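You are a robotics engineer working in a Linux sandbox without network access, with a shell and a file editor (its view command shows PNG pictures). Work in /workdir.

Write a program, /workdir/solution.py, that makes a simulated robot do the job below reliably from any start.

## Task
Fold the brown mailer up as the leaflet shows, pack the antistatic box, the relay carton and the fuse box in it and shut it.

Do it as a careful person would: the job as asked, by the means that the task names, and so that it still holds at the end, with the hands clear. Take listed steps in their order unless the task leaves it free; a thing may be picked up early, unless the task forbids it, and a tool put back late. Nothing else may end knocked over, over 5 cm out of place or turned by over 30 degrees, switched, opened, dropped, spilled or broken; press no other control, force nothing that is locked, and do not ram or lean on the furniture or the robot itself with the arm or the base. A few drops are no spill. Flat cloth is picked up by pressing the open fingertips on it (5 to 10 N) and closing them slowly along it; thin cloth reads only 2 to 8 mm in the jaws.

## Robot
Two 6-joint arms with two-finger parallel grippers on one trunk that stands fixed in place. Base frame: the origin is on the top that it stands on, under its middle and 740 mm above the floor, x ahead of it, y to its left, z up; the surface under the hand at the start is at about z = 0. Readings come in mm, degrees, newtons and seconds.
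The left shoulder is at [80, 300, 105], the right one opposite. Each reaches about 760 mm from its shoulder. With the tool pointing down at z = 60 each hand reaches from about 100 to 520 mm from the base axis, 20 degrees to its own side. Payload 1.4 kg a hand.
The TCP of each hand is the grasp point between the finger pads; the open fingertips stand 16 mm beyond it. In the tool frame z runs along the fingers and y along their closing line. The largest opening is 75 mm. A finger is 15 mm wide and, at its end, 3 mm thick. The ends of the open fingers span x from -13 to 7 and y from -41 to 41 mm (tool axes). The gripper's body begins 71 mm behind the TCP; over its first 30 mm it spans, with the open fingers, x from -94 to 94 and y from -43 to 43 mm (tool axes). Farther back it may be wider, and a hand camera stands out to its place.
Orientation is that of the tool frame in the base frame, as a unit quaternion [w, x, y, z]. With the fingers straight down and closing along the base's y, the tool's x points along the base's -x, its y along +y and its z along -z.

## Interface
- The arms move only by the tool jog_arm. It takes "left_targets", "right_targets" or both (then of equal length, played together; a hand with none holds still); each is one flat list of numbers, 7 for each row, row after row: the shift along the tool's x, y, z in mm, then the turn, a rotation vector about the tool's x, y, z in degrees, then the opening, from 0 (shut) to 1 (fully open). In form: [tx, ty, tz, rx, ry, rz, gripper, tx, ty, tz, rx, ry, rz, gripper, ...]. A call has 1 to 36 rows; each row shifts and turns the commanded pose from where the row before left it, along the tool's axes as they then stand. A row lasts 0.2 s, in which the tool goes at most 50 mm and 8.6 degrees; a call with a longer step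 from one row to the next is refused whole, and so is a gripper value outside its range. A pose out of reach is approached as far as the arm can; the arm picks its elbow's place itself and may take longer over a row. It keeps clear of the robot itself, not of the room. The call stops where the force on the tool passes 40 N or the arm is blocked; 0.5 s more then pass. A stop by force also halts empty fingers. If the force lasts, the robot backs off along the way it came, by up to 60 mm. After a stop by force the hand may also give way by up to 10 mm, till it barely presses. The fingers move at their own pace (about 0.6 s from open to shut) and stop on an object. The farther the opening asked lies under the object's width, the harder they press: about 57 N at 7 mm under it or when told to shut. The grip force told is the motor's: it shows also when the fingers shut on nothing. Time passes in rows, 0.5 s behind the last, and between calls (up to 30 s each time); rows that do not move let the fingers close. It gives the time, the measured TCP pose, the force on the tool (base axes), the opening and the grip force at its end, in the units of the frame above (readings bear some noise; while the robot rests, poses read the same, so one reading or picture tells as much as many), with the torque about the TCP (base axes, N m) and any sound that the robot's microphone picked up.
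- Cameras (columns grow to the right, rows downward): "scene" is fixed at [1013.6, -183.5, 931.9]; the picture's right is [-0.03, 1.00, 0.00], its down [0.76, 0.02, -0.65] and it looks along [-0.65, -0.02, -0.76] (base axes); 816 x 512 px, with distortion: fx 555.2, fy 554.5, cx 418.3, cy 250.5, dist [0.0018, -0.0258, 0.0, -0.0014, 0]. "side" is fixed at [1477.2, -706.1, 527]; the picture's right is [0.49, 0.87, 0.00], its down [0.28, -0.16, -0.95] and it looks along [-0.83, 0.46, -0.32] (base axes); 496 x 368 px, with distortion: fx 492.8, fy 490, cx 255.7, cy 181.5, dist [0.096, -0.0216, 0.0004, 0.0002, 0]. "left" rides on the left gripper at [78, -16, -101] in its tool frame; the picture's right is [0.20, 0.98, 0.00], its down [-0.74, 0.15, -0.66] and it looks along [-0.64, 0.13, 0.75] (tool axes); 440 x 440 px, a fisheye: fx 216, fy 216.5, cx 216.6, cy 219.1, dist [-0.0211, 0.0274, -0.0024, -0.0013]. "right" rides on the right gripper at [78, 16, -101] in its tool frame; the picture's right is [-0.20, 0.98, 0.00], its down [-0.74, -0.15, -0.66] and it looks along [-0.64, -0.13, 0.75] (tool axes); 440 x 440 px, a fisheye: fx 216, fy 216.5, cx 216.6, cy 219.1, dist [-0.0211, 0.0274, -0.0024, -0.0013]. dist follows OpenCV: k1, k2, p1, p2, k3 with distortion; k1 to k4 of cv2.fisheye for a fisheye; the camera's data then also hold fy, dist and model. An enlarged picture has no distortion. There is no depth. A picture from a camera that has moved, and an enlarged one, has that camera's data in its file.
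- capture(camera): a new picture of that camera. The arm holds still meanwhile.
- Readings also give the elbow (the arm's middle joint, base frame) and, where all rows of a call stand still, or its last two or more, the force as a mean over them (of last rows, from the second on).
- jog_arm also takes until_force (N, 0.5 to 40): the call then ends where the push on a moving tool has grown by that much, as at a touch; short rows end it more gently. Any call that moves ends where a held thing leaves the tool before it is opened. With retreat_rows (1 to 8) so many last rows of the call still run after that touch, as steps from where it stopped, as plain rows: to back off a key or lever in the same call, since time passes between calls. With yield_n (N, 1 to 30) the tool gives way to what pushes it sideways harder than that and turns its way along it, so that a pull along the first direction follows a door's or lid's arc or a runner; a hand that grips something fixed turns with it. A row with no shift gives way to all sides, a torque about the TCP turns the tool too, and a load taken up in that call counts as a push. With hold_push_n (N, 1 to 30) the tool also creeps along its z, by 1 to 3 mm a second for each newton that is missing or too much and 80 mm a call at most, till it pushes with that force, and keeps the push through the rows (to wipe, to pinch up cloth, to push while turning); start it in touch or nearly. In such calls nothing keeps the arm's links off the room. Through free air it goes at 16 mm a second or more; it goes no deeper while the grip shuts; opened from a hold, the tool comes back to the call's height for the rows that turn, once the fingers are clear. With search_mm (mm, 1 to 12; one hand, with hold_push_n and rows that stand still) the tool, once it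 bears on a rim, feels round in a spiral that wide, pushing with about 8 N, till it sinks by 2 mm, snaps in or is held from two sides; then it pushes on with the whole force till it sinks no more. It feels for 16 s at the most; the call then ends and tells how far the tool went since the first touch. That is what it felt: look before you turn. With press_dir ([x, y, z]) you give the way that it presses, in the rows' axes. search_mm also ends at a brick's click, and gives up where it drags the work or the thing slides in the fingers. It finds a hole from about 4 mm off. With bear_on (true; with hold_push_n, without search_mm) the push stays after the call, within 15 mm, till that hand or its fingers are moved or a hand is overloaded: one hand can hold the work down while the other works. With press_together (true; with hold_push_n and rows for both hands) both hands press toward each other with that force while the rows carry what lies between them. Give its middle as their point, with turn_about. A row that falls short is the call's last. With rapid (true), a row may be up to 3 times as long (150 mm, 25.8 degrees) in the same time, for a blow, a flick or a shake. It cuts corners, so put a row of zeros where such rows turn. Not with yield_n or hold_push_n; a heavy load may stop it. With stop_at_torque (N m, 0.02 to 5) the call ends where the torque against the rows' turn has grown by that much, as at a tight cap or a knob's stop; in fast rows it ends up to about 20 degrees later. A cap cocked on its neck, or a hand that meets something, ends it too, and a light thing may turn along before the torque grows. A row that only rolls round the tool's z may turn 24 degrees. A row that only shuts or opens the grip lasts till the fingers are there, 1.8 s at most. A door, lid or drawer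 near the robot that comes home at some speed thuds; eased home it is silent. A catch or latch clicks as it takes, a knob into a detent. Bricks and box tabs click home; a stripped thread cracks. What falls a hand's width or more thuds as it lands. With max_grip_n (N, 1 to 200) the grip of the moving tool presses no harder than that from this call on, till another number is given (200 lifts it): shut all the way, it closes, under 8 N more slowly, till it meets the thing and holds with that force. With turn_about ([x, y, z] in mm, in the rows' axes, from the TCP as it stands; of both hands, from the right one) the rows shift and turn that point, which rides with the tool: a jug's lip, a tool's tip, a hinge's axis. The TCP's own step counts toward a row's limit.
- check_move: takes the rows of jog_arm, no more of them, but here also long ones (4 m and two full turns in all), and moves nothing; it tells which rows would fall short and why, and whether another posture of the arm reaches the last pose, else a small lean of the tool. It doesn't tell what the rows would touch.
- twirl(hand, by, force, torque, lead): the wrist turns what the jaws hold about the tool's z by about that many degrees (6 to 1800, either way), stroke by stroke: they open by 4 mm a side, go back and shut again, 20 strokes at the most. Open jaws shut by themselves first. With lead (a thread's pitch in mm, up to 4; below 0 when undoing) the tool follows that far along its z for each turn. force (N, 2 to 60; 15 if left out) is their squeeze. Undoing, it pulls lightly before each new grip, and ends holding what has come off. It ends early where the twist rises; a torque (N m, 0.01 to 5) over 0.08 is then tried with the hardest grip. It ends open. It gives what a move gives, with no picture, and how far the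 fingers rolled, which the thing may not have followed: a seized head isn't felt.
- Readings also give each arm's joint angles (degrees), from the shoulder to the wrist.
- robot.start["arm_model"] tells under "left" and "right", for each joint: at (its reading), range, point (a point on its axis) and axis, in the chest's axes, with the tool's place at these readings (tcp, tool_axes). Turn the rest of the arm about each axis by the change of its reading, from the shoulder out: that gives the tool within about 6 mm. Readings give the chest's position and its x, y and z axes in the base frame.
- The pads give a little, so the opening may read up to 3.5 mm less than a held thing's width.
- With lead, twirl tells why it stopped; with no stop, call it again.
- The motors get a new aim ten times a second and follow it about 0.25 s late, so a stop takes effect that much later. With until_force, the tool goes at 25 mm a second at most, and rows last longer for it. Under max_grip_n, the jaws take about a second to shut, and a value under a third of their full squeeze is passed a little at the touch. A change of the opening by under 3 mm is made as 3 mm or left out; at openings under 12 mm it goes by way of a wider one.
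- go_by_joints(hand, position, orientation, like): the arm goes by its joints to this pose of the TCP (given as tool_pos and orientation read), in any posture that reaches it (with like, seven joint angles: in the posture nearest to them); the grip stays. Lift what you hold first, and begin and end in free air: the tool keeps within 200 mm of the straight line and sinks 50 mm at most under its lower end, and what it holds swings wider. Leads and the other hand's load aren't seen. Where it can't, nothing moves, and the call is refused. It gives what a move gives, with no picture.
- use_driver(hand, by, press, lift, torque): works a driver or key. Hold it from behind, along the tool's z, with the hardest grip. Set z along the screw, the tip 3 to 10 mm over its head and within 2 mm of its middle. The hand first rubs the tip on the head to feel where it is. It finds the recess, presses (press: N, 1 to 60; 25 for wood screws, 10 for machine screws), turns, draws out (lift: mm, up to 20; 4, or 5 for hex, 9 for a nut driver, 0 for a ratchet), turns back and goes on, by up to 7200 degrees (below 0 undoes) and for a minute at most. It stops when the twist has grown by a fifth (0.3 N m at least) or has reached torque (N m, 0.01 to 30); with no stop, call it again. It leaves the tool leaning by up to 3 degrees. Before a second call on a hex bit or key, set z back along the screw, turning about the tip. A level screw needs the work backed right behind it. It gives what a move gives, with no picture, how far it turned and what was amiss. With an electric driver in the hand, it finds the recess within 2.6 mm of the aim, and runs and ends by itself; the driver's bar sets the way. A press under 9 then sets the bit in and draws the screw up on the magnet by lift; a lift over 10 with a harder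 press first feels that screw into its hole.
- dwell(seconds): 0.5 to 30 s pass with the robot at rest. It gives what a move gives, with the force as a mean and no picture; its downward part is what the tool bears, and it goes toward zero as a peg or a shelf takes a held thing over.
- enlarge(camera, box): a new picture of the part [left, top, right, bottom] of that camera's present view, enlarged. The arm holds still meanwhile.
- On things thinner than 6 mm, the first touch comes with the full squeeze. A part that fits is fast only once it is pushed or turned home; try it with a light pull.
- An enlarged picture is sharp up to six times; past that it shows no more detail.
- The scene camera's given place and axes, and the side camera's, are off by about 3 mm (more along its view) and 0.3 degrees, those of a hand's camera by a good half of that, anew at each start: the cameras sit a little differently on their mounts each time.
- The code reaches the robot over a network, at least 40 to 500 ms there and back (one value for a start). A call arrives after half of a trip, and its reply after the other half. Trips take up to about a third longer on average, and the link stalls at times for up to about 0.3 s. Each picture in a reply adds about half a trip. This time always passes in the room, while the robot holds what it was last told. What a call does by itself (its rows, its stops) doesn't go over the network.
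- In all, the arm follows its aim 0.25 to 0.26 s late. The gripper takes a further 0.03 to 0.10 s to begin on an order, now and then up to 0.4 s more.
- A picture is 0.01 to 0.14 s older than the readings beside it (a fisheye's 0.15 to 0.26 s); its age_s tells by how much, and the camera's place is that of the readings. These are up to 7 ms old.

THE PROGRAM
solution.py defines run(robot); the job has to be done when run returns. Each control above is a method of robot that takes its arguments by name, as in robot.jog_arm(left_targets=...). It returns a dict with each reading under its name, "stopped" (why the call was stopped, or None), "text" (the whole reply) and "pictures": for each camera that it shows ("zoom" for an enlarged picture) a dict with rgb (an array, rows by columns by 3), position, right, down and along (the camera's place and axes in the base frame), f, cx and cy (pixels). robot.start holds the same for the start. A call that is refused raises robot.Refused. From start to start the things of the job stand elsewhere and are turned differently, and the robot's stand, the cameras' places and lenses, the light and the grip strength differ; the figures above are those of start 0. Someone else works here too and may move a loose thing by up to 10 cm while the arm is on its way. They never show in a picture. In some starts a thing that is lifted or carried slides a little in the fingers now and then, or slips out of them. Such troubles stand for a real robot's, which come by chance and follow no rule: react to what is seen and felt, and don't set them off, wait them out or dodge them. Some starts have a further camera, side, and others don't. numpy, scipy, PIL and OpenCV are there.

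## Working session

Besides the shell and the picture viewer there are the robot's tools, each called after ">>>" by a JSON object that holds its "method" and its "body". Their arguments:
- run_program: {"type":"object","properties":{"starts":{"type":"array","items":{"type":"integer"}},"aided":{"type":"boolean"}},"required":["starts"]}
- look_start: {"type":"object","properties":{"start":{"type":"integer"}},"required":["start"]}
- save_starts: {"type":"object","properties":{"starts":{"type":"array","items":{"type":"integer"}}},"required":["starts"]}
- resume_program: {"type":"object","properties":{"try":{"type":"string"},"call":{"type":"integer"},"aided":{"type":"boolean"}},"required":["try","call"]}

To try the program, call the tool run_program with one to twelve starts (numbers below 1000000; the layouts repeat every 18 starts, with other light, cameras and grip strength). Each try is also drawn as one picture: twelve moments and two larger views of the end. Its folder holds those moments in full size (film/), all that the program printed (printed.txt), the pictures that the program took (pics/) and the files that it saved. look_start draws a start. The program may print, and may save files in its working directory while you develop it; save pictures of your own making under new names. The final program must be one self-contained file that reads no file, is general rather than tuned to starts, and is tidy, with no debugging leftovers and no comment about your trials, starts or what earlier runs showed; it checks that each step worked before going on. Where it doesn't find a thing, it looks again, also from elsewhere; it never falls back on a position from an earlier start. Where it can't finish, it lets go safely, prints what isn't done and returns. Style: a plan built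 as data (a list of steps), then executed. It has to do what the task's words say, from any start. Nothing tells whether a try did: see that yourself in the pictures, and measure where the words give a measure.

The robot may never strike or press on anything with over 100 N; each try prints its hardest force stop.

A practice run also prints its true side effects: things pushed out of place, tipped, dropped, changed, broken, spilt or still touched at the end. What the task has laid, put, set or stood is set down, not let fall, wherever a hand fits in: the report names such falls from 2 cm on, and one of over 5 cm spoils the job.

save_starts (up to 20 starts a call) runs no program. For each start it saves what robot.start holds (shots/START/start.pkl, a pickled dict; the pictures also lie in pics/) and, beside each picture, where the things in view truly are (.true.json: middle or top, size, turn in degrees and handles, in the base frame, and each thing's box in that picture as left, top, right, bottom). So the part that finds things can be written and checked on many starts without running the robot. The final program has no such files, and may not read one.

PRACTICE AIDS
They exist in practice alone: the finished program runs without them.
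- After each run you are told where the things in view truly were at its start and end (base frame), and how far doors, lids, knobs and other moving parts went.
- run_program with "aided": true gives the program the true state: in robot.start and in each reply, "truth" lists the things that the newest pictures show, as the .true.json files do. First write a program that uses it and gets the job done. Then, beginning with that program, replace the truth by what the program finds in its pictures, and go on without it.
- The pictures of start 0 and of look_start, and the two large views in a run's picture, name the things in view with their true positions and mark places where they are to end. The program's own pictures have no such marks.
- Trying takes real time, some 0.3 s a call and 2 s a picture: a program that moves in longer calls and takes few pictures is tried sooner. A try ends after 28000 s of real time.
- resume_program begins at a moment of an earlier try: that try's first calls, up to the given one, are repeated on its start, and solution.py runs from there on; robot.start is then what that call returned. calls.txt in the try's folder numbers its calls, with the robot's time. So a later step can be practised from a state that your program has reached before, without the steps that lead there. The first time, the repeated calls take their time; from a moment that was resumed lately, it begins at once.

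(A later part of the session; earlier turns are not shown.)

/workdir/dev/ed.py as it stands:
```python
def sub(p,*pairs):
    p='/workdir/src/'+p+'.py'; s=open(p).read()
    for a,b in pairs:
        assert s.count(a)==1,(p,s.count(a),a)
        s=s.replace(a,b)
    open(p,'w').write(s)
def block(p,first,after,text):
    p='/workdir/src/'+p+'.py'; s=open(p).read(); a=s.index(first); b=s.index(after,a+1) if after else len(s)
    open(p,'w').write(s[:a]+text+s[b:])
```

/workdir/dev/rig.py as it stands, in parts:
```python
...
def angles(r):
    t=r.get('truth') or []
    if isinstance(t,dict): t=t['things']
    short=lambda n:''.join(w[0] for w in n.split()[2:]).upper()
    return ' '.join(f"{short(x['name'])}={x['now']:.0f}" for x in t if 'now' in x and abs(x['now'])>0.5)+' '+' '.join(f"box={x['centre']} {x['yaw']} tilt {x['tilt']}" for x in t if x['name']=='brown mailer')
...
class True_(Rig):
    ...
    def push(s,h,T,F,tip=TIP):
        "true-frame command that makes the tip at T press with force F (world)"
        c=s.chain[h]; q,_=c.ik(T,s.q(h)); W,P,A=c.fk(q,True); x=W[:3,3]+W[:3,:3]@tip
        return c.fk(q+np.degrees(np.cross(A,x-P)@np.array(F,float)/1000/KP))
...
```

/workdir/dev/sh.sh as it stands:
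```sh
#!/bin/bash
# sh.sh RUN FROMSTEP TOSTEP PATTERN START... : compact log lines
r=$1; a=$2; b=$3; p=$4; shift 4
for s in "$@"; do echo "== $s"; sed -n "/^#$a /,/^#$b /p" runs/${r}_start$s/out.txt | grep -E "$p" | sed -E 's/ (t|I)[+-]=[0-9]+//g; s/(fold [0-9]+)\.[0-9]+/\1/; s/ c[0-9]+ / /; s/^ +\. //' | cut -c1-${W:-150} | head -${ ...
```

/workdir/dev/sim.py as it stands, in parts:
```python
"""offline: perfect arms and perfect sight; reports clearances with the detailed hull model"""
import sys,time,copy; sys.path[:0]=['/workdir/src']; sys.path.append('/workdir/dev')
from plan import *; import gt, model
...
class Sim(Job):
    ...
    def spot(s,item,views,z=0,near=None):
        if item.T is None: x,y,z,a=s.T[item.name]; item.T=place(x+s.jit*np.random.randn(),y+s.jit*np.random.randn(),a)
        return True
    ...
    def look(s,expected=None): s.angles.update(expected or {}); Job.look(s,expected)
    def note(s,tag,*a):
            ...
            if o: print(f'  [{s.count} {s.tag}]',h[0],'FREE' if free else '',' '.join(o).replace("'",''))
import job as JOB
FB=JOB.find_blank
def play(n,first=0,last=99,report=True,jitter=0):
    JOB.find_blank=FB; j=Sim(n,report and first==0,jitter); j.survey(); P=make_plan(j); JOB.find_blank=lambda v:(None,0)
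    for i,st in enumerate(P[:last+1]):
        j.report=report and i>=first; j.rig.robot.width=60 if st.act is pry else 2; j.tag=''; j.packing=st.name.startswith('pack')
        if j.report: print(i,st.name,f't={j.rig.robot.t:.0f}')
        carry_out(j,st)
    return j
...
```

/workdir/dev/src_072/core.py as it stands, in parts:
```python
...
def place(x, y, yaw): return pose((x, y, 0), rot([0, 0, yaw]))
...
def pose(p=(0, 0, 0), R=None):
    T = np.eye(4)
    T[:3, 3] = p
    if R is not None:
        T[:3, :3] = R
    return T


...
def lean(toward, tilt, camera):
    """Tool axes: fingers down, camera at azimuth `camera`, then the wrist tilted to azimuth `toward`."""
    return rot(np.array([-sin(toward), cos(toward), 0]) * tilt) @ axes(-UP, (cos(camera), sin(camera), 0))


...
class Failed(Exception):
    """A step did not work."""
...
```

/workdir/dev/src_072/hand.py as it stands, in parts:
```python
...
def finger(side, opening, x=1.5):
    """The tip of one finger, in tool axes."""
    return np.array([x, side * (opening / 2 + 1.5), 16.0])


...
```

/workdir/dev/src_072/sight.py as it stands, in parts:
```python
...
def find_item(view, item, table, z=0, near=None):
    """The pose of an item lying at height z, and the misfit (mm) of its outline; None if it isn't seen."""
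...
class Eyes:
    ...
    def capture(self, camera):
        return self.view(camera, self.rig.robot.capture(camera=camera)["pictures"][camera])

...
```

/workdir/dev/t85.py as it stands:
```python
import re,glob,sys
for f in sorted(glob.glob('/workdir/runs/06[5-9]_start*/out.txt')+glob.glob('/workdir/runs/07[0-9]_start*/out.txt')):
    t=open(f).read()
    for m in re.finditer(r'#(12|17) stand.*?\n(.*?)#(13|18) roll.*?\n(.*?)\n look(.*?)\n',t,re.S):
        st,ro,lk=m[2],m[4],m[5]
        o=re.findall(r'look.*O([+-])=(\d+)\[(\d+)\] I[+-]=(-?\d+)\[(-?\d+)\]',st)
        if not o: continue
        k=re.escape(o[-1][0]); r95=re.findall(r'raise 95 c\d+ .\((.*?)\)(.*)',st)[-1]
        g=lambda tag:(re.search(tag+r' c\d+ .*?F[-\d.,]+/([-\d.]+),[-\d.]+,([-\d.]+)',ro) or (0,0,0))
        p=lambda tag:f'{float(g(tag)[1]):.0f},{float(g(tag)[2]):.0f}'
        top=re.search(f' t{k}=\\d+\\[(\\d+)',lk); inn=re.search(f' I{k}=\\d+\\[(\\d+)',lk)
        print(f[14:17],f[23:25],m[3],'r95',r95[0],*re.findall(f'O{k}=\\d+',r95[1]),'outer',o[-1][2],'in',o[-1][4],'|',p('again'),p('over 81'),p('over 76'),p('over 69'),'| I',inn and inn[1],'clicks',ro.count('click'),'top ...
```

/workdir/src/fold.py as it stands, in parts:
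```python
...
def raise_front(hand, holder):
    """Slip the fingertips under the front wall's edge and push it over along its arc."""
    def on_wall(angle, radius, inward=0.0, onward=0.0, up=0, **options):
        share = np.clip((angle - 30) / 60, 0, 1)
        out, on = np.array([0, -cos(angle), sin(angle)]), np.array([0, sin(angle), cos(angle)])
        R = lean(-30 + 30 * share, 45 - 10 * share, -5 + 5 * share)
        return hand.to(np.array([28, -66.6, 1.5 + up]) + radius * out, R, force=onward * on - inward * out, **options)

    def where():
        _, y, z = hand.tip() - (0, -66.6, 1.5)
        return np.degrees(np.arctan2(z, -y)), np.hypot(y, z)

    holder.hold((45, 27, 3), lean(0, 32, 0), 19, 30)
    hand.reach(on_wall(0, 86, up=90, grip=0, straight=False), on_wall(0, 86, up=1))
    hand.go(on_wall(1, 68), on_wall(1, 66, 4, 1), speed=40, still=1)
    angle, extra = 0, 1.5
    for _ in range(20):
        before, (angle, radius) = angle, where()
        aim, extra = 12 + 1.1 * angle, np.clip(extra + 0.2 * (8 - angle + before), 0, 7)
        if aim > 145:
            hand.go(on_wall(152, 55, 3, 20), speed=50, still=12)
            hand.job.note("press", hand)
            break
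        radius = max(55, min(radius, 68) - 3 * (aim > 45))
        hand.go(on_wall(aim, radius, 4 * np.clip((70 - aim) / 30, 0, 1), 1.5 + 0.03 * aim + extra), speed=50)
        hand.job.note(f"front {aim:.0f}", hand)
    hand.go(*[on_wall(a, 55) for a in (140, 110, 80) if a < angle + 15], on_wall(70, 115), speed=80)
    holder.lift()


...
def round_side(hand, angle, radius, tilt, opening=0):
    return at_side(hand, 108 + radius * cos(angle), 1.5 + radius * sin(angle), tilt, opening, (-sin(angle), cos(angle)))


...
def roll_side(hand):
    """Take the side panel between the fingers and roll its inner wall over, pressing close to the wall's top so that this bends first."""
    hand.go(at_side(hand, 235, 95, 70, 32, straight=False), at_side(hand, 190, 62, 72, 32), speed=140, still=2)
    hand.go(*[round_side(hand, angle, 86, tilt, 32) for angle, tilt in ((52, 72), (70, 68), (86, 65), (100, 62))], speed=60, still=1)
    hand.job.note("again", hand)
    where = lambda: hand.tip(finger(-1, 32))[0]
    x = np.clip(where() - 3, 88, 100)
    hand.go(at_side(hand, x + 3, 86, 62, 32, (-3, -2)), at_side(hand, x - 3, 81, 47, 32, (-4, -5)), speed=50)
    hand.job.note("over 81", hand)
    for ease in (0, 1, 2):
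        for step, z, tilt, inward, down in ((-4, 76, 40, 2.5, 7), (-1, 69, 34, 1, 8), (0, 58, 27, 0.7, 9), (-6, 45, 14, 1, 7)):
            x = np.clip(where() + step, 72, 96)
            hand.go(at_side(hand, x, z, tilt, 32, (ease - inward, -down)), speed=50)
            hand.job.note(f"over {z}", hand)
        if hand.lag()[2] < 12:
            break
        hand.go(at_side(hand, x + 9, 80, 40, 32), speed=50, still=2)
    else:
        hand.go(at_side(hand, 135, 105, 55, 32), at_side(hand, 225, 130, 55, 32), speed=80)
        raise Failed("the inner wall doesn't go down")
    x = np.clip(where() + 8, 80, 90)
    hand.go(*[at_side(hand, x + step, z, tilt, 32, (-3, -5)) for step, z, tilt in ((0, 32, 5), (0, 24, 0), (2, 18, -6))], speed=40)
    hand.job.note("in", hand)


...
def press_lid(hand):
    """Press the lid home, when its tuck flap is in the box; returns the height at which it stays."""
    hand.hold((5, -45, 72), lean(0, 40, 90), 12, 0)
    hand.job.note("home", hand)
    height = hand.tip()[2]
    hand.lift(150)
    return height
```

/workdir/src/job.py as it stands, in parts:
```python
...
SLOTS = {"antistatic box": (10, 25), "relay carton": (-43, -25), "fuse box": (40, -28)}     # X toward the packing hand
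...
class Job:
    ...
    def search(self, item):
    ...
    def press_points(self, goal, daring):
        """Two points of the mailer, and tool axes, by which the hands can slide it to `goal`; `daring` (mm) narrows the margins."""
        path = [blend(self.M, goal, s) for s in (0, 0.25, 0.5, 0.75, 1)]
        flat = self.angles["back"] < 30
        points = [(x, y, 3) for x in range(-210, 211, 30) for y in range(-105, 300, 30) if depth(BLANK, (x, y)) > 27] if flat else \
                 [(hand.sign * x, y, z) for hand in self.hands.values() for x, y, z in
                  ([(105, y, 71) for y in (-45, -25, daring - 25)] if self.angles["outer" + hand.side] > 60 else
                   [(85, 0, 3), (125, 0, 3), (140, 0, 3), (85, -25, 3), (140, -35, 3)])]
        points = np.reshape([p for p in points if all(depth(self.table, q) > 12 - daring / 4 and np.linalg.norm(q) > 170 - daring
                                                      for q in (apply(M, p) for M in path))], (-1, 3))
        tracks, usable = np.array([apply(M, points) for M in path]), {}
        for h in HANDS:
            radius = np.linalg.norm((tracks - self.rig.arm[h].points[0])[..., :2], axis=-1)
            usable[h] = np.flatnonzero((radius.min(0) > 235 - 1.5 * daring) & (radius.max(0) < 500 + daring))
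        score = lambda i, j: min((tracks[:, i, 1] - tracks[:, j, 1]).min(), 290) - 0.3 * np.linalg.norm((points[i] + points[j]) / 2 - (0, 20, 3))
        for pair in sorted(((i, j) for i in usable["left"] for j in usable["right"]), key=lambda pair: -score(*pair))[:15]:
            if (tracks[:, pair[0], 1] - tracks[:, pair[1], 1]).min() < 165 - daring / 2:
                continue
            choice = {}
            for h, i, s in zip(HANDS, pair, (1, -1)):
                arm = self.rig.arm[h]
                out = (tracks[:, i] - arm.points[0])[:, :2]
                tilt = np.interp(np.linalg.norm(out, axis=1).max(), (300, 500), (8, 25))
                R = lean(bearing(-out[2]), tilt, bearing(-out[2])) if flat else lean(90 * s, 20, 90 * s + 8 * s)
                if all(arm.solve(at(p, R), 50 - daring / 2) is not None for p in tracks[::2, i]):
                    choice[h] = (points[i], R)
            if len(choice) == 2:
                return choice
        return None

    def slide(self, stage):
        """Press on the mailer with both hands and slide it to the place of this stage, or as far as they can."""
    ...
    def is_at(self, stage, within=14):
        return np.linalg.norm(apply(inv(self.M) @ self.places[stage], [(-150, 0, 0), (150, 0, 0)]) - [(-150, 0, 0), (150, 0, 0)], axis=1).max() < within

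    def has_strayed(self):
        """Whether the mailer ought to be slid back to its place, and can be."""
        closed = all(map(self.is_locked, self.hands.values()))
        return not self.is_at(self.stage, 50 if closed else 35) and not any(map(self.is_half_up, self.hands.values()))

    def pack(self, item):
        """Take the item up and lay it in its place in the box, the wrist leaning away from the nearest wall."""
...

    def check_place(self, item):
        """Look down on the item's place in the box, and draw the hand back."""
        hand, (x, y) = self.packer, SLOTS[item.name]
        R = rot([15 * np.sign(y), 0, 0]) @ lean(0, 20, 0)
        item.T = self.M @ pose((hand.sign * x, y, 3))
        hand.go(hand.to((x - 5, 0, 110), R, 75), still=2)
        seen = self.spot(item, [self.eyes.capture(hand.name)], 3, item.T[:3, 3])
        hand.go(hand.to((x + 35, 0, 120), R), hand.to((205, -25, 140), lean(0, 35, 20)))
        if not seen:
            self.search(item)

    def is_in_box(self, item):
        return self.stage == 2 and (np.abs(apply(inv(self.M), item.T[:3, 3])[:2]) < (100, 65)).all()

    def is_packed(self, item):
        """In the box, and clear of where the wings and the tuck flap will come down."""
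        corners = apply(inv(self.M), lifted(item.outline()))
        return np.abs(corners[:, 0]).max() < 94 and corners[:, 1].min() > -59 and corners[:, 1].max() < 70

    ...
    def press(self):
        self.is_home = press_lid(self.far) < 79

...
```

```bash
cd /workdir; python3 dev/t85.py | grep -E "^07" | cut -c1-110; W=170 N=16 dev/sh.sh 072 13 14 '.' 82 84
```

```text
070 57 13 r95 98,-6,118 O-=81 outer 37 in 15 | 97,88 90,81 88,75 88,68 | I 99 clicks 2 tops 0 ease 0
070 57 18 r95 97,-10,109 O+=81 outer 37 in 18 | 95,88 88,82 83,72 84,61 | I 99 clicks 2 tops 0 ease 0
070 59 13 r95 98,-5,106 O+=91 outer 42 in 1 | 100,84 95,79 93,74 93,71 | I 99 clicks 2 tops 0 ease 0
070 59 18 r95 98,-7,105 O-=86 outer 39 in 17 | 101,83 99,80 96,76 94,66 | I 99 clicks 2 tops 0 ease 0
070 62 13 r95 96,-5,105 O+=91 outer 42 in 1 | 100,83 95,77 93,73 93,70 | I 100 clicks 2 tops 0 ease 0
070 62 18 r95 97,-7,108 O-=83 outer 38 in 16 | 98,86 93,83 89,76 88,66 | I 98 clicks 2 tops 0 ease 0
070 64 13 r95 97,-4,121 O-=81 outer 38 in 15 | 100,88 94,82 92,76 91,67 | I 99 clicks 2 tops 0 ease 0
070 64 18 r95 99,-7,110 O+=86 outer 40 in 18 | 99,88 94,82 90,74 90,66 | I 99 clicks 2 tops 0 ease 0
070 65 13 r95 100,-5,105 O+=90 outer 42 in 1 | 101,83 97,80 95,75 93,70 | I 99 clicks 2 tops 0 ease 0
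070 65 18 r95 96,-7,108 O-=85 outer 38 in 17 | 100,86 95,82 92,75 90,66 | I 99 clicks 2 tops 0 ease 0
070 68 13 r95 99,-7,108 O-=84 outer 39 in 16 | 99,85 94,80 91,75 91,69 | I 98 clicks 2 tops 0 ease 0
070 68 18 r95 95,-5,119 O+=79 outer 36 in 18 | 99,86 93,81 89,73 89,66 | I 99 clicks 2 tops 0 ease 0
070 69 13 r95 99,-7,106 O-=83 outer 38 in 16 | 98,86 94,82 91,77 90,68 | I 99 clicks 2 tops 0 ease 0
070 69 18 r95 97,-5,108 O+=86 outer 39 in 17 | 97,86 91,80 88,72 86,65 | I 99 clicks 2 tops 0 ease 0
070 70 13 r95 97,-7,119 O-=80 outer 36 in 15 | 98,86 92,82 89,75 88,68 | I 99 clicks 2 tops 0 ease 0
070 70 18 r95 98,-7,109 O+=86 outer 39 in 17 | 100,86 95,82 91,73 90,64 | I 99 clicks 2 tops 0 ease 0
070 71 13 r95 97,-6,125 O-=80 outer 36 in 14 | 99,87 93,83 91,77 91,67 | I 94 clicks 2 tops 1 ease 0
070 71 18 r95 99,-8,107 O+=82 outer 37 in 17 | 100,84 96,80 92,75 91,66 | I 99 clicks 2 tops 0 ease 0
070 72 13 r95 99,-5,109 O+=91 outer 42 in 1 | 102,86 98,82 95,76 95,72 | I 100 clicks 2 tops 0 ease 0
070 72 18 r95 97,-6,114 O-=78 outer 35 in 17 | 100,83 97,80 94,74 93,64 | I 99 clicks 2 tops 0 ease 0
070 73 13 r95 96,-5,119 O-=82 outer 37 in 14 | 101,84 97,80 94,74 90,67 | I 99 clicks 2 tops 0 ease 0
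070 73 18 r95 100,-5,106 O+=85 outer 38 in 16 | 100,84 96,81 93,74 93,66 | I 99 clicks 2 tops 0 ease 0
072 79 13 r95 97,-7,114 O-=79 outer 36 in 15 | 92,92 85,80 83,65 84,56 | I 75 clicks 0 tops 2 ease 0
072 82 13 r95 98,-6,122 O-=81 outer 36 in 15 | 100,87 94,82 92,76 90,69 | I 98 clicks 2 tops 0 ease 0
072 82 18 r95 100,-8,109 O+=84 outer 37 in 16 | 101,85 96,81 93,75 92,66 | I 99 clicks 2 tops 0 ease 0
072 83 13 r95 99,-7,105 O+=90 outer 42 in 1 | 101,84 97,81 95,77 93,71 | I 99 clicks 2 tops 0 ease 1
072 83 18 r95 98,-7,109 O-=82 outer 38 in 18 | 99,86 94,82 90,74 90,64 | I 99 clicks 2 tops 0 ease 0
072 84 13 r95 98,-6,106 O-=86 outer 40 in 16 | 101,84 96,80 94,74 92,66 | I 99 clicks 2 tops 0 ease 0
072 84 18 r95 98,-7,108 O+=86 outer 39 in 17 | 101,86 96,82 94,75 94,65 | I 99 clicks 2 tops 0 ease 0
072 86 13 r95 101,-9,104 O-=85 outer 39 in 15 | 101,83 98,80 95,75 94,68 | I 99 clicks 2 tops 0 ease 0
072 86 18 r95 98,-8,108 O+=85 outer 38 in 18 | 101,83 99,82 96,77 94,69 | I 99 clicks 2 tops 0 ease 0
072 87 13 r95 99,-9,110 O-=83 outer 38 in 16 | 100,86 97,83 95,79 93,69 | I 99 clicks 2 tops 0 ease 0
072 87 18 r95 99,-8,108 O+=81 outer 36 in 17 | 99,86 94,82 90,75 90,62 | I 97 clicks 2 tops 1 ease 0
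072 88 13 r95 99,-7,107 O-=84 outer 38 in 15 | 101,84 100,82 98,79 95,71 | I 99 clicks 2 tops 0 ease 0
072 88 18 r95 99,-7,110 O+=82 outer 37 in 17 | 99,87 94,83 92,78 90,71 | I 98 clicks 2 tops 0 ease 0
072 89 13 r95 100,-9,107 O-=84 outer 38 in 15 | 101,85 97,82 95,78 93,69 | I 100 clicks 2 tops 0 ease 0
072 89 18 r95 99,-6,109 O+=82 outer 37 in 18 | 97,86 92,82 89,74 88,64 | I 99 clicks 2 tops 0 ease 0
072 90 13 r95 99,-8,104 O+=91 outer 43 in 1 | 102,82 97,78 96,74 95,70 | I 99 clicks 2 tops 0 ease 0
072 90 18 r95 99,-8,109 O-=83 outer 37 in 17 | 98,86 93,82 90,75 89,66 | I 98 clicks 2 tops 0 ease 0
072 91 13 r95 99,-8,108 O-=85 outer 39 in 15 | 100,85 96,81 94,76 92,68 | I 99 clicks 2 tops 0 ease 0
072 91 18 r95 99,-8,106 O+=86 outer 39 in 17 | 101,84 97,81 94,74 93,66 | I 99 clicks 2 tops 0 ease 0
072 92 13 r95 98,-8,106 O-=86 outer 40 in 16 | 101,84 98,80 95,76 94,69 | I 99 clicks 2 tops 0 ease 0
072 92 18 r95 98,-8,108 O+=84 outer 38 in 17 | 100,84 97,80 94,74 93,67 | I 99 clicks 2 tops 0 ease 0
072 93 13 r95 98,-6,119 O-=82 outer 37 in 14 | 98,89 91,82 88,74 88,68 | I 99 clicks 2 tops 0 ease 0
072 93 18 r95 97,-6,109 O+=82 outer 37 in 16 | 99,86 94,82 89,74 90,63 | I 99 clicks 2 tops 0 ease 0
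== 82
#13 roll a side wall over and lock it t=542
wall pinch l(65,-75,45) e(0,1,2) o2.7 g58 N1/0 F=78 (-0.8,0.8,0.4)
wall held l(67,-65,43) e(2,2,-1) o2.7 g58 N14/1 F=89 (0.2,0.7,0.4)
again r(107,-5,73) e(6,1,2) o31.9 g0 F114.4,-5.3,58.5/99.6,-5.5,86.7 N15/7 F=89 O-=90 FE-=90 (0.2,1.7,0.4)
over 81 r(105,-5,71) e(0,1,2) o31.9 g1 F116.2,-5.5,58.9/94.5,-5.3,82.4 N14/6 F=89 O-=90 FE-=90 (0.2,1.7,0.4)
over 76 r(104,-6,66) e(1,0,1) o32.3 g2 F116.4,-6.0,55.2/91.7,-5.8,76.0 N14/7 F=89 O-=90 BE-=91 FE-=90 (0.2,1.7,0.4)
over 69 r(103,-6,60) e(-1,0,1) o32.3 g2 F116.9,-6.0,50.8/90.1,-5.5,68.8 N13/7 F=89 O-=90 BE-=93 FE-=90 (0.2,1.7,0.4)
over 58 r(102,-6,46) e(-3,0,-4) o32.3 g2 F116.0,-5.9,39.0/87.2,-5.6,53.7 N14/7 B=86 F=89 O-=90 FE-=90 (0.2,1.7,0.4)
over 45 r(95,-6,37) e(-2,0,-4) o32.3 g2 F110.2,-6.1,32.9/78.9,-5.9,40.8 N13/5 B=86 F=89 O-=90 FE-=90 (0.2,1.7,0.4)
in r(94,-7,22) e(-11,-1,2) o32.3 g2 F110.5,-6.8,23.2/78.2,-6.7,21.2 N13/5 B=86 F=89 O-=90 FE-=90 (0.2,1.7,0.4)
shut r(104,-8,24) e(-1,-2,-2) o8.4 g53 N15/6 B=86 F=89 O-=90 FE-=90 (2.2,0.7,0.4)
  NOTE heard: click, click
down r(105,-9,16) e(-1,-3,4) o9.1 g16 N15/20 B=87 F=89 O-=90 FE-=90 (2.2,0.7,0.4)
 look18 0.84 t=597 M=(361,37,91) moved(1.3,-0.1,0.2) err(-0.9,-0.9,-0.2) F=90[89] B=88[88] O-=90[90][98]
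#14 fold a back ear in t=597
== 84
#13 roll a side wall over and lock it t=567
  NOTE head pan, tilt: [-1.3, 51.6]
  NOTE head pan, tilt: [-1.3, 51.6]
  NOTE head pan, tilt: [-1.3, 51.6]
wall pinch l(64,-73,44) e(-1,3,1) o2.5 g53 N2/1 F=77 (-1.5,4.0,0.5)
  NOTE head pan, tilt: [-1.3, 51.6]
wall held l(67,-64,42) e(2,3,-2) o2.5 g53 N17/0 F=88 (-1.5,4.0,0.5)
  NOTE head pan, tilt: [-1.3, 51.6]
  NOTE head pan, tilt: [-1.3, 51.6]
again r(108,-5,70) e(7,1,-0) o32.0 g0 F115.7,-4.6,56.3/100.7,-5.7,84.5 N17/6 F=88 FE-=93 O-=90 (-1.5,4.0,0.5)
  NOTE head pan, tilt: [-1.3, 51.6]
over 81 r(107,-6,68) e(1,-0,0) o32.2 g1 F118.4,-6.1,56.6/96.3,-6.2,80.0 N17/6 F=88 FE-=93 O-=90 (-1.5,4.0,0.5)
  NOTE head pan, tilt: [-1.3, 51.6]
over 76 r(106,-7,64) e(2,-1,-1) o32.2 g1 F118.7,-6.9,53.5/93.9,-6.7,74.0 N16/6 F=88 FE-=93 O-=90 (-1.5,4.0,0.5)
  NOTE head pan, tilt: [-1.3, 51.6]
over 69 r(105,-7,57) e(-1,-1,-2) o32.4 g1 F118.9,-6.7,48.2/91.9,-6.5,66.2 N16/7 F=88 O-=90 BE-=93 (-1.5,4.0,0.5)
```

```bash
cd /workdir; grep -h -B3 -A3 "stopped\|40 N\|force on" runs/072_start{88,91}/out.txt | grep -v "head pan" | cut -c1-170 | head -24; W=170 N=14 dev/sh.sh 072 11 12 '.' 89; W=150 N=34 dev/sh.sh 072 7 8 '.' 87;  W=170 N=14 dev/sh.sh 072 26 28 '.' 83
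```

```text
 calib 28 sightings le ri sc le ri sc le ri sc sc si le ri sc le ri sc le ri sc le ri sc le ri sc sc si  rms 0.51 L [ 0.1  0.1  0.3 -1.2 -0.8 -2.4] R [-0.2  0.2  0.1 -0.8
#3 pry up a lid wing c112 t=158
   . pry down c116 l(-142,209,1) e(-1,1,-0) o74.1 g0 F-104.8,208.4,2.3/-178.9,209.2,0.3 N23/1  (0.0,0.0,-0.0)
  NOTE c117 stopped in row 1 (left hand): the force on the tool passed its limit at 40 N (the readings are from after the stop); the commanded pose is now the measured on
   . pry shut c118 l(-142,209,1) e(-1,1,0) o50.9 g10 F-116.5,208.7,2.3/-167.3,209.1,0.6 N19/1  (-3.2,1.6,1.0)
   . pry step c121 l(-138,208,6) e(2,-1,1) o59.3 g0 F-108.7,207.2,10.1/-167.3,207.8,1.4 N14/1  (-2.1,0.7,1.0)
   . pry down c123 l(-139,208,1) e(-1,1,-0) o58.9 g0 F-109.1,206.9,1.6/-168.0,208.5,-0.2 N25/2  (-2.1,0.7,1.0)
--
 calib 28 sightings le ri sc le ri sc le ri sc sc si le ri sc le ri sc le ri sc le ri sc le ri sc sc si  rms 0.55 L [ 0.7 -0.5  0.1 -5.6  1.   2.8] R [ 0.  -0.2 -0.  -4.1
#3 pry up a lid wing c113 t=171
   . pry down c118 l(-142,208,2) e(-2,2,1) o74.5 g0 F-104.9,207.7,3.1/-179.3,208.4,1.2 N23/1  (0.0,0.0,0.0)
  NOTE c119 stopped in row 1 (left hand): the force on the tool passed its limit at 40 N (the readings are from after the stop); the commanded pose is now the measured on
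   . pry shut c120 l(-138,207,3) e(2,1,1) o45.9 g8 F-115.0,206.8,3.6/-160.8,207.2,1.9 N21/2  (-4.3,1.3,-1.0)
   . pry step c123 l(-134,206,6) e(-1,-1,0) o59.2 g0 F-104.7,205.7,10.3/-163.3,205.7,2.2 N14/1  (-4.3,1.3,-1.0)
   . pry down c125 l(-135,206,2) e(-1,1,0) o59.5 g1 F-105.3,205.5,3.2/-164.8,205.8,1.4 N25/1  (-4.3,1.3,-1.0)
--
   . pry 35 c194 l(61,-96,21) e(3,3,-2) o64.3 g11 F60.8,-122.6,38.4/61.4,-68.8,3.2 N22/1 F=36 (1.2,-1.3,-0.1)
 look12 0.88 t=368 M=(293,31,89) moved(-0.4,-1.2,0.1) err(-1.5,-2.0,0.2) F=13[12]
#7 raise the front wall c202 t=368
   . front 16 c211 l(28,-130,15) e(0,-1,-5) o0.0 g40 N8/22 F=19 (1.5,2.0,-0.2)
   . front 25 c212 l(28,-127,21) e(0,-2,-7) o0.0 g40 N9/23 F=25 (1.5,2.0,-0.2)
   . front 32 c213 l(29,-125,25) e(1,-4,-10) o0.0 g40 N10/22 F=29 (1.5,2.0,-0.2)
   . front 36 c214 l(29,-118,33) e(1,-1,-5) o0.0 g40 N8/22 F=38 (1.5,2.0,-0.2)
   . front 47 c215 l(30,-108,44) e(2,-1,1) o0.0 g40 N13/22 F=51 (1.5,2.0,-0.2)
== 89
#11 pry up a side panel t=481
pry down r(224,-35,-2) e(0,0,-0) o74.5 g0 F261.1,-34.8,-2.5/186.6,-34.7,-0.5 N1/22  (0.4,1.0,0.2)
pry shut r(223,-35,-2) e(-1,0,-0) o65.9 g14 F255.4,-34.7,-2.6/189.6,-34.6,-0.5 N1/22  (-2.6,0.0,0.2)
pry 40 r(211,-34,22) e(-4,0,2) o65.5 g11 F237.9,-34.5,41.1/184.7,-34.1,2.8 N1/20 (-2.6,0.0,0.2)
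  NOTE right hand out of reach, approached as far as the arm can: row 1 (row 1: joint 4 at its end (1 is at the shoulder); short by 0.0 mm and 3.0 degrees)
  NOTE right hand out of reach, approached as far as the arm can: row 1 (row 1: joint 4 at its end (1 is at the shoulder); short by 10.0 mm and 6.0 degrees)
pry up a side panel: the right hand can't reach
  NOTE right hand out of reach, approached as far as the arm can: row 1 (row 1: joint 4 at its end (1 is at the shoulder); short by 5.0 mm and 4.0 degrees)
 look16 0.85 t=523 M=(368,35,91) moved(-2.9,-0.5,0.2) err(-0.3,-0.5,-0.0)[13]
#12 stand a side panel up t=523
== 87
#7 raise the front wall t=336
front 21 l(20,-135,28) e(-8,-5,2) o0.0 g40 N3/20 F=13 (-0.1,0.5,1.0)
front 35 l(24,-103,43) e(-4,20,2) o0.0 g40 N7/20 F=13 (-0.1,0.5,1.0)
front 66 l(29,-61,52) e(1,28,1) o0.0 g40 N2/20 F=13 (-0.1,0.5,1.0)
front 118 l(40,1,36) e(12,41,-14) o0.0 g40 N4/20 F=13 (-0.1,0.5,1.0)
press l(61,43,5) e(33,61,-23) o0.0 g40 N17/19 F=13 (-0.1,0.5,1.0)
 look12 0.84 t=377 M=(299,33,88) moved(0.0,0.2,0.1) err(0.1,-0.3,-0.9) F=13[13] FE+=1[0] FE-=-0[0]
front 17 l(27,-127,24) e(-1,2,2) o0.0 g39 N5/23 F=27 (-0.1,0.3,0.9)
front 34 l(28,-119,36) e(-0,1,-2) o0.0 g39 N14/22 F=39 (-0.1,0.3,0.9)
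front 48 l(28,-111,45) e(0,-4,-1) o0.0 g38 N12/22 F=50 (-0.1,0.3,0.9)
front 61 l(28,-98,54) e(0,-3,1) o0.0 g38 N7/22 F=64 (-0.2,1.3,0.9)
front 77 l(29,-77,61) e(1,2,3) o0.0 g39 N9/22 F=84 (-0.2,1.3,0.9)
front 100 l(29,-47,57) e(1,10,-1) o0.0 g39 N5/22 F=112 (-0.2,1.3,0.9)
front 132 l(29,-26,44) e(1,3,1) o0.0 g38 N6/22 F=136 FE+=-3 (-0.2,1.3,0.9)
press l(29,-12,20) e(1,6,-8) o0.0 g38 N15/22 F=160 FE+=-74 FE-=-74 (-0.2,1.3,0.9)
 look13 0.83 t=422 M=(298,33,88) moved(0.4,0.2,0.4) err(-0.4,-1.1,-0.5) F=91[91] FE+=-38[-38] FE-=-37[-38]
#8 push the mailer out t=422
== 83
#26 press the lid home t=1421
slide [105 -25  71] [-105  -45   71] [  5.2 -21.    0. ] [-7.2 -0.7  0. ] z [np.float64(50.0), np.float64(69.0)] N2/8 (14.6,-26.1,11.8)
slide [105 -25  71] [-105  -45   71] [  7.7 -19.6   0. ] [-7.2 -0.7  0. ] z [np.float64(46.0), np.float64(69.0)] N5/7 (14.6,-26.1,11.8)
slide [105 -25  71] [-105  -45   71] [  5.2 -16.3   0. ] [-8.1  2.5  0. ] z [np.float64(47.0), np.float64(69.0)] N9/8 (11.9,-28.5,10.8)
 look40 0.82 t=1448 M=(373,-45,91) moved(-9.4,-8.6,1.7) err(0.2,-2.0,-0.1)
home l(7,-43,64) e(2,2,-8) o0.0 g44 N13/1 L=91 T=89 (0.8,1.9,0.1)
 look41 0.80 t=1466 M=(374,-44,91) moved(0.3,-1.3,0.1) err(-0.5,-3.2,-0.1) L=86[91] T=99[89]
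END t=1466
```

```bash
cd /workdir; for s in 82 83 84 87 88 89 90 91 92 93; do echo -n "$s: "; sed -n '/^#22 /,/^#26 /p' runs/072_start$s/out.txt | grep -E "\. rim|^ look" | sed -E 's/.*rim c[0-9]+ (.\([^)]*\)).*/\1/; s/.*moved(\([^)]*\)).*/->\1;/' | tr '\n' ' '; echo; done;  W=190 N=24 dev/sh.sh 072 25 26 '.' 83
```

```text
82: l(94,-37,70) ->(-3.3,-0.8,0.1); r(94,-35,67) ->(1.6,0.3,-0.1); l(94,-38,70) ->(-1.6,-1.0,0.4); l(94,-45,67) ->(-0.4,13.1,-1.1); 
83: r(95,-36,70) ->(0.1,0.4,1.3); l(94,-38,68) ->(-0.2,3.2,-0.5); r(96,-36,70) ->(-1.1,1.5,-0.1); r(96,-45,69) ->(-0.7,7.0,0.7); 
84: l(95,-35,67) ->(0.8,1.1,-0.5); r(94,-36,66) ->(-0.1,0.0,0.1); l(95,-35,68) ->(1.0,0.7,-0.6); l(94,-44,68) ->(-1.0,15.5,-0.4); 
87: l(95,-37,70) ->(-0.4,1.0,-0.3); r(95,-35,67) ->(-1.2,0.4,-0.2); l(93,-38,70) ->(0.3,0.1,0.0); l(93,-45,69) ->(-5.4,7.7,-1.6); 
88: l(93,-35,71) ->(-3.0,1.2,-0.9); r(93,-35,69) ->(1.0,-0.6,-0.1); l(95,-36,67) ->(1.2,0.6,-0.3); l(95,-45,67) ->(-1.0,13.7,-0.7); 
89: l(94,-34,67) ->(0.5,0.2,-0.3); r(93,-35,68) ->(0.1,-0.1,0.0); l(97,-36,69) ->(0.5,0.7,-0.1); l(95,-46,68) ->(-0.1,6.7,-0.1); 
90: r(95,-38,67) ->(-0.6,0.4,0.2); l(96,-36,67) ->(1.0,0.6,0.1); r(96,-37,67) ->(-0.6,-0.3,-0.2); r(95,-44,67) ->(-1.0,7.5,-0.3); 
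91: l(95,-36,68) ->(0.7,1.5,-0.7); r(95,-38,69) ->(-0.2,-0.6,-0.1); l(95,-37,69) ->(1.0,0.3,-0.2); l(94,-44,69) ->(-3.0,14.4,-0.3); 
92: l(95,-36,67) ->(2.0,0.2,0.3); r(96,-36,66) ->(0.1,-0.2,0.0); l(93,-35,70) ->(-0.0,-0.2,-0.3); l(94,-43,69) ->(-1.7,12.3,0.4); 
93: l(96,-38,72) ->(-1.5,1.9,-0.8); r(94,-36,67) ->(-0.6,-0.9,-0.7); l(92,-36,71) ->(0.6,0.2,-0.2); l(92,-44,70) ->(-6.5,17.3,-1.8); 
== 83
#25 tuck the lid in t=1352
rim r(96,-45,69) e(3,1,-4) o17.5 g0 N2/18 (-0.4,1.9,-0.5)
lid l(3,2,179) e(1,-3,7) o74.9 g0 F3.9,-29.7,199.4/3.0,33.4,159.1 N5/17 L=18 (-0.4,1.9,-0.5)
fold 67 l(2,10,182) e(0,-1,5) o63.9 g0 F2.4,-16.0,200.2/2.2,36.3,163.6 N2/17 L=16 T=72 (-0.4,1.9,-0.5)
fold 76 l(4,10,173) e(1,-1,-1) o59.9 g0 F3.7,-15.5,188.2/3.6,36.3,158.1 N3/17 L=18 T=86 (-0.4,1.9,-0.5)
fold 89 l(3,9,171) e(1,-2,-1) o53.3 g0 F3.5,-16.2,180.8/3.2,33.4,161.3 N2/17 L=20 T=95 (-0.4,1.9,-0.5)
fold 103 l(3,7,171) e(1,-4,1) o42.5 g1 F3.2,-13.9,174.7/2.8,27.9,166.6 N3/18 L=21 T=106 (-0.4,1.9,-0.5)
fold 117 l(2,8,170) e(0,-5,4) o34.9 g1 F2.5,-9.5,170.9/2.3,25.4,169.6 N3/16 L=21 T=116 (-0.4,1.9,-0.5)
fold 120 l(3,11,169) e(1,-3,3) o31.0 g1 F3.4,-4.7,168.9/3.2,26.3,169.3 N4/18 L=20 T=125 (-0.4,1.9,-0.5)
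lid 33 l(2,1,160) e(0,3,4) o26.6 g3 F2.2,-12.1,156.7/2.3,13.8,162.5 N9/16 L=28 T=135 (-0.4,1.9,-0.5)
lid 43 l(2,-13,147) e(-1,3,6) o26.6 g4 F1.5,-25.5,142.5/1.8,-0.9,152.4 N4/17 L=37 T=134 (-0.4,1.9,-0.5)
lid 52 l(1,-25,135) e(-1,1,7) o26.6 g4 F1.0,-36.6,127.8/1.3,-13.7,141.2 N4/1 L=47 T=134 (-0.4,1.9,-0.5)
lid 61 l(1,-33,121) e(-1,1,8) o26.6 g4 F1.0,-43.7,112.2/1.2,-23.1,129.0 N3/2 L=56 T=134 (-0.4,1.9,-0.5)
lid 70 l(0,-37,105) e(-2,2,9) o26.6 g4 F0.8,-46.3,94.7/0.2,-28.4,114.4 N4/2 L=66 T=134 (-0.9,4.9,0.5)
open 38 l(1,-42,97) e(-2,4,1) o38.2 g3 F1.3,-57.3,86.6/0.2,-25.8,108.2 N4/1 L=70 T=108 (-0.6,9.0,0.5)
open 52 l(1,-45,99) e(-2,8,-0) o52.2 g1 F1.2,-69.5,89.1/0.0,-20.9,108.0 N3/1 L=69 T=103 (-0.8,10.0,0.5)
open 70 l(-2,-56,106) e(-4,5,-1) o70.4 g0 F-2.7,-91.4,105.7/-2.1,-21.0,107.2 N4/2 L=70 T=103 (-0.6,9.0,0.5)
down 90 l(1,-60,91) e(-1,2,-3) o70.2 g0 F0.5,-94.7,90.9/0.8,-24.5,91.3 N2/1 L=79 T=98 (-0.6,9.0,0.5)
down 80 l(-2,-64,89) e(-3,-2,5) o70.2 g0 F-2.4,-99.0,89.6/-2.0,-28.8,88.8 N5/1 L=81 T=97 (-0.6,9.0,0.5)
down 71 l(-5,-61,88) e(-7,1,12) o70.4 g1 F-6.0,-95.8,88.2/-4.8,-25.4,87.3 N7/1 L=81 T=97 (-0.6,9.0,0.5)
 look39 0.87 t=1421 M=(340,-46,81) moved(-0.7,7.0,0.7) err(-0.1,-2.0,0.2) L=81[81] T=98[98]
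#26 press the lid home t=1421
```

```bash
cd /workdir; export OMP_NUM_THREADS=1 OPENBLAS_NUM_THREADS=1; cat > /tmp/e5.py <<'EOF'
import sys; sys.path.insert(0,'/workdir/dev')
from ed import *
sub('fold',
('''    hand.go(*[round_side(hand, angle, 86, tilt, 32) for angle, tilt in ((52, 72), (70, 68), (86, 65), (100, 62))], speed=60, still=1)
    hand.job.note("again", hand)
''','''    push = lambda radius: [round_side(hand, angle, radius, tilt, 32) for angle, tilt in ((52, 72), (70, 68), (86, 65), (100, 62))]
    hand.go(*push(86), speed=60, still=1)
    hand.job.note("again", hand)
    for radius in (86, 82):
        if hand.tip(finger(-1, 32))[2] > 87.5:       # the fingertip has stuck too high up; it comes free as the wall springs back
            hand.go(*push(radius)[2::-1], round_side(hand, 42, radius, 72, 32), *push(radius), speed=60, still=1)
            hand.job.note("reseat", hand)
'''),
('''    angle, extra = 0, 1.5
    for _ in range(20):
        before, (angle, radius) = angle, where()
''','''    angle, aim, extra = 0, 0, 1.5
    for _ in range(20):
        before, (angle, radius) = angle, where()
        if angle > aim + 24:
            raise Failed("the fingers have missed the front wall")
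'''))
block('job','    def check_place(self, item):','    def is_in_box','''    def check_place(self, item):
        """Look down on the item's place in the box, and draw the hand back."""
        hand, (x, y), views = self.packer, SLOTS[item.name], []
        item.T = self.M @ pose((hand.sign * x, y, 3))
        for shift in (0, -25):
            hand.go(hand.to((min(x, 0) / 2 + shift, -8, 110), lean(0, 6, 0), 75), still=2)
            views.append(self.eyes.capture(hand.name))
            if self.spot(item, views[-1:], 3, item.T[:3, 3]):
                break
        hand.go(hand.to((60, -8, 125), lean(0, 20, 0)), hand.to((205, -25, 140), lean(0, 35, 20)))
        if not any(find_item(view, item, self.table, 3, item.T[:3, 3]) for view in views):
            self.search(item)

''')
sub('job',
('''        closed = all(map(self.is_locked, self.hands.values()))
        return not self.is_at(self.stage, 50 if closed else 35) and not any(map(self.is_half_up, self.hands.values()))
''','''        walled = all(map(self.is_locked, self.hands.values()))
        return not (self.is_at(self.stage, 50 if walled else 35) or any(map(self.is_half_up, self.hands.values())) or self.angles["lid"] > 60)
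'''),
('''([(105, y, 71) for y in (-45, -25, daring - 25)] if''','''([(93, -45, 72), (93, -25, 72)] if'''),
('''else lean(90 * s, 20, 90 * s + 8 * s)''','''else lean(90 * s, 62 if points[i, 2] > 60 else 20, 98 * s)'''),
('press_lid(self.far) < 79','press_lid(self.far) < 74'))
EOF
python3 /tmp/e5.py; cat > dev/t83.py <<'EOF'
import sys; sys.path.insert(0,'/workdir/dev')
from sim import *
for n in (1,4):
    j=play(n,20,21); j.report=True; j.packing=True
    for it,(x,y) in zip(j.items,((48,34),(-55,-40),(60,-44))):
        it.T=j.M@pose((j.packer.sign*x,y,3)); print(it.name,j.is_packed(it)); j.look(); j.pack(it)
    j.angles.update({'wing+':92,'wing-':92,'tuck':65})
    for d in ((0,60,0),(0,-60,0),(60,0,0),(-60,0,0),(0,30,25),(0,30,-25),(20,110,15)):
        j.M=j.places[2]@place(*d); j.look(); print(d,j.has_strayed())
        try: j.slide(2); print('  ->',(inv(j.places[2])@j.M)[:2,3])
        except Failed as e: print(e)
EOF
sed -i 's/^import job as JOB$/import job as JOB\nJOB.find_item=lambda *a:True/' dev/sim.py; python3 dev/t83.py | grep -v "off 5deg"
```

```text
20 pack the relay carton t=712
  [380 ] r  off 7deg 1mm q=[ 51.  49.  33.  86.  87. -39.]
21 pack the fuse box t=742
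antistatic box False
relay carton False
  [425 shove] r  off 7deg 1mm q=[ 51.  49.  33.  86.  87. -39.]
fuse box False
(0, 60, 0) True
  -> [0.  1.9]
  [446 slide [ 93 -25  72] [-93 -25  72] [0. 0. 0.] [ 0. -0.  0.] z [np.float64(72.0), np.float64(72.0)]] l FREE off 8deg 1mm q=[-10.  33.  59.  86.  45.  -6.]
(0, -60, 0) True
  -> [ 0.  -1.9]
  [451 slide [ 93 -25  72] [-93 -25  72] [-0. -0.  0.] [-0.  0.  0.] z [np.float64(72.0), np.float64(72.0)]] l FREE off 12deg 1mm q=[-20.  21.  76.  86.  47. -17.]
(60, 0, 0) True
  -> [1.9 0. ]
(-60, 0, 0) True
  -> [-1.9  0. ]
  [461 slide [ 93 -25  72] [-93 -25  72] [0. 0. 0.] [ 0. -0.  0.] z [np.float64(72.0), np.float64(72.0)]] r FREE off 17deg 1mm q=[  5.  37.  52.  86.  44. -10.]
(0, 30, 25) True
  -> [0. 1.]
  [466 slide [ 93 -45  72] [-93 -25  72] [0. 0. 0.] [ 0. -0.  0.] z [np.float64(72.0), np.float64(72.0)]] l FREE off 23deg 2mm q=[ -4.  32.  58.  86.  46. -18.]
(0, 30, -25) True
  -> [0. 1.]
  [471 slide [ 93 -25  72] [-93 -45  72] [0. 0. 0.] [ 0. -0.  0.] z [np.float64(72.0), np.float64(72.0)]] l FREE off 7deg 2mm q=[-28. -19. 116.  86.  48. -12.]
(20, 110, 15) True
  -> [0.6 3.5]
20 pack the relay carton t=687
21 pack the fuse box t=722
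antistatic box False
relay carton False
fuse box False
(0, 60, 0) True
  -> [0.  1.9]
  [423 slide [ 93 -25  72] [-93 -25  72] [0. 0. 0.] [ 0. -0.  0.] z [np.float64(72.0), np.float64(72.0)]] r FREE off 8deg 1mm q=[-10.  33.  59.  86.  45.  -6.]
(0, -60, 0) True
the hands can't slide the mailer from where it lies
(60, 0, 0) True
the hands can't slide the mailer from where it lies
  [425 slide [ 93 -25  72] [-93 -25  72] [0. 0. 0.] [ 0. -0.  0.] z [np.float64(72.0), np.float64(72.0)]] r FREE off 12deg 1mm q=[-20.  21.  76.  86.  47. -17.]
(-60, 0, 0) True
  -> [-1.9  0. ]
  [430 slide [ 93 -25  72] [-93 -25  72] [0. 0. 0.] [-0.  0.  0.] z [np.float64(72.0), np.float64(72.0)]] r FREE off 23deg 2mm q=[ -4.  32.  58.  86.  46. -18.]
(0, 30, 25) True
  -> [0. 1.]
  [435 slide [ 93 -25  72] [-93 -25  72] [0. 0. 0.] [ 0. -0.  0.] z [np.float64(72.0), np.float64(72.0)]] l FREE off 17deg 1mm q=[  5.  37.  52.  86.  44. -10.]
(0, 30, -25) True
  -> [0. 1.]
  [440 slide [ 93 -25  72] [-93 -45  72] [0. 0. 0.] [ 0. -0.  0.] z [np.float64(72.0), np.float64(72.0)]] r FREE off 9deg 1mm q=[ -4.  13.  87.  86.  47. -18.]
(20, 110, 15) True
  -> [0.6 3.5]
```

```bash
cd /workdir && ls && ls dev src && wc -l src/* && cat dev/tap.py
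```

```text
dev
out
pics
runs
shots
solution.py
src
start0
dev:
__pycache__
build.py
cal1.py
cal2.py
cam.py
core.py
dp.py
dry.py
ed.py
flat.py
geo0.py
gt.py
id1.py
kin.py
lab.py
looks.py
model.py
montage.py
o.sh
ops.py
ov.sh
rig.py
s1.py
s2.py
s3.py
sh.sh
sim.py
slim.py
solution_071.py
src_062
src_065
src_066
src_067
src_069
src_070
src_071
src_072
states.pkl
steps.py
stub.py
t1.py
t10.py
t11.py
t2.py
t20.py
t21.py
t22.py
t23.py
t24.py
t25.py
t26.py
t3.py
t30.py
t31.py
t32.py
t4.py
t40.py
t41.py
t42.py
t5.py
t50.py
t6.py
t60.py
t61.py
t62.py
t63.py
t64.py
t7.py
t70.py
t8.py
t80.py
t81.py
t82.py
t83.py
t84.py
t85.py
t9.py
tap.py
vs.py
z.sh

src:
__pycache__
core.py
fold.py
hand.py
head.txt
job.py
plan.py
shape.py
sight.py
track.py
      0 src/__pycache__
    317 src/core.py
    379 src/fold.py
     85 src/hand.py
      6 src/head.txt
    488 src/job.py
    101 src/plan.py
     88 src/shape.py
    285 src/sight.py
    214 src/track.py
   1963 totalwc: src/__pycache__: Is a directory
```

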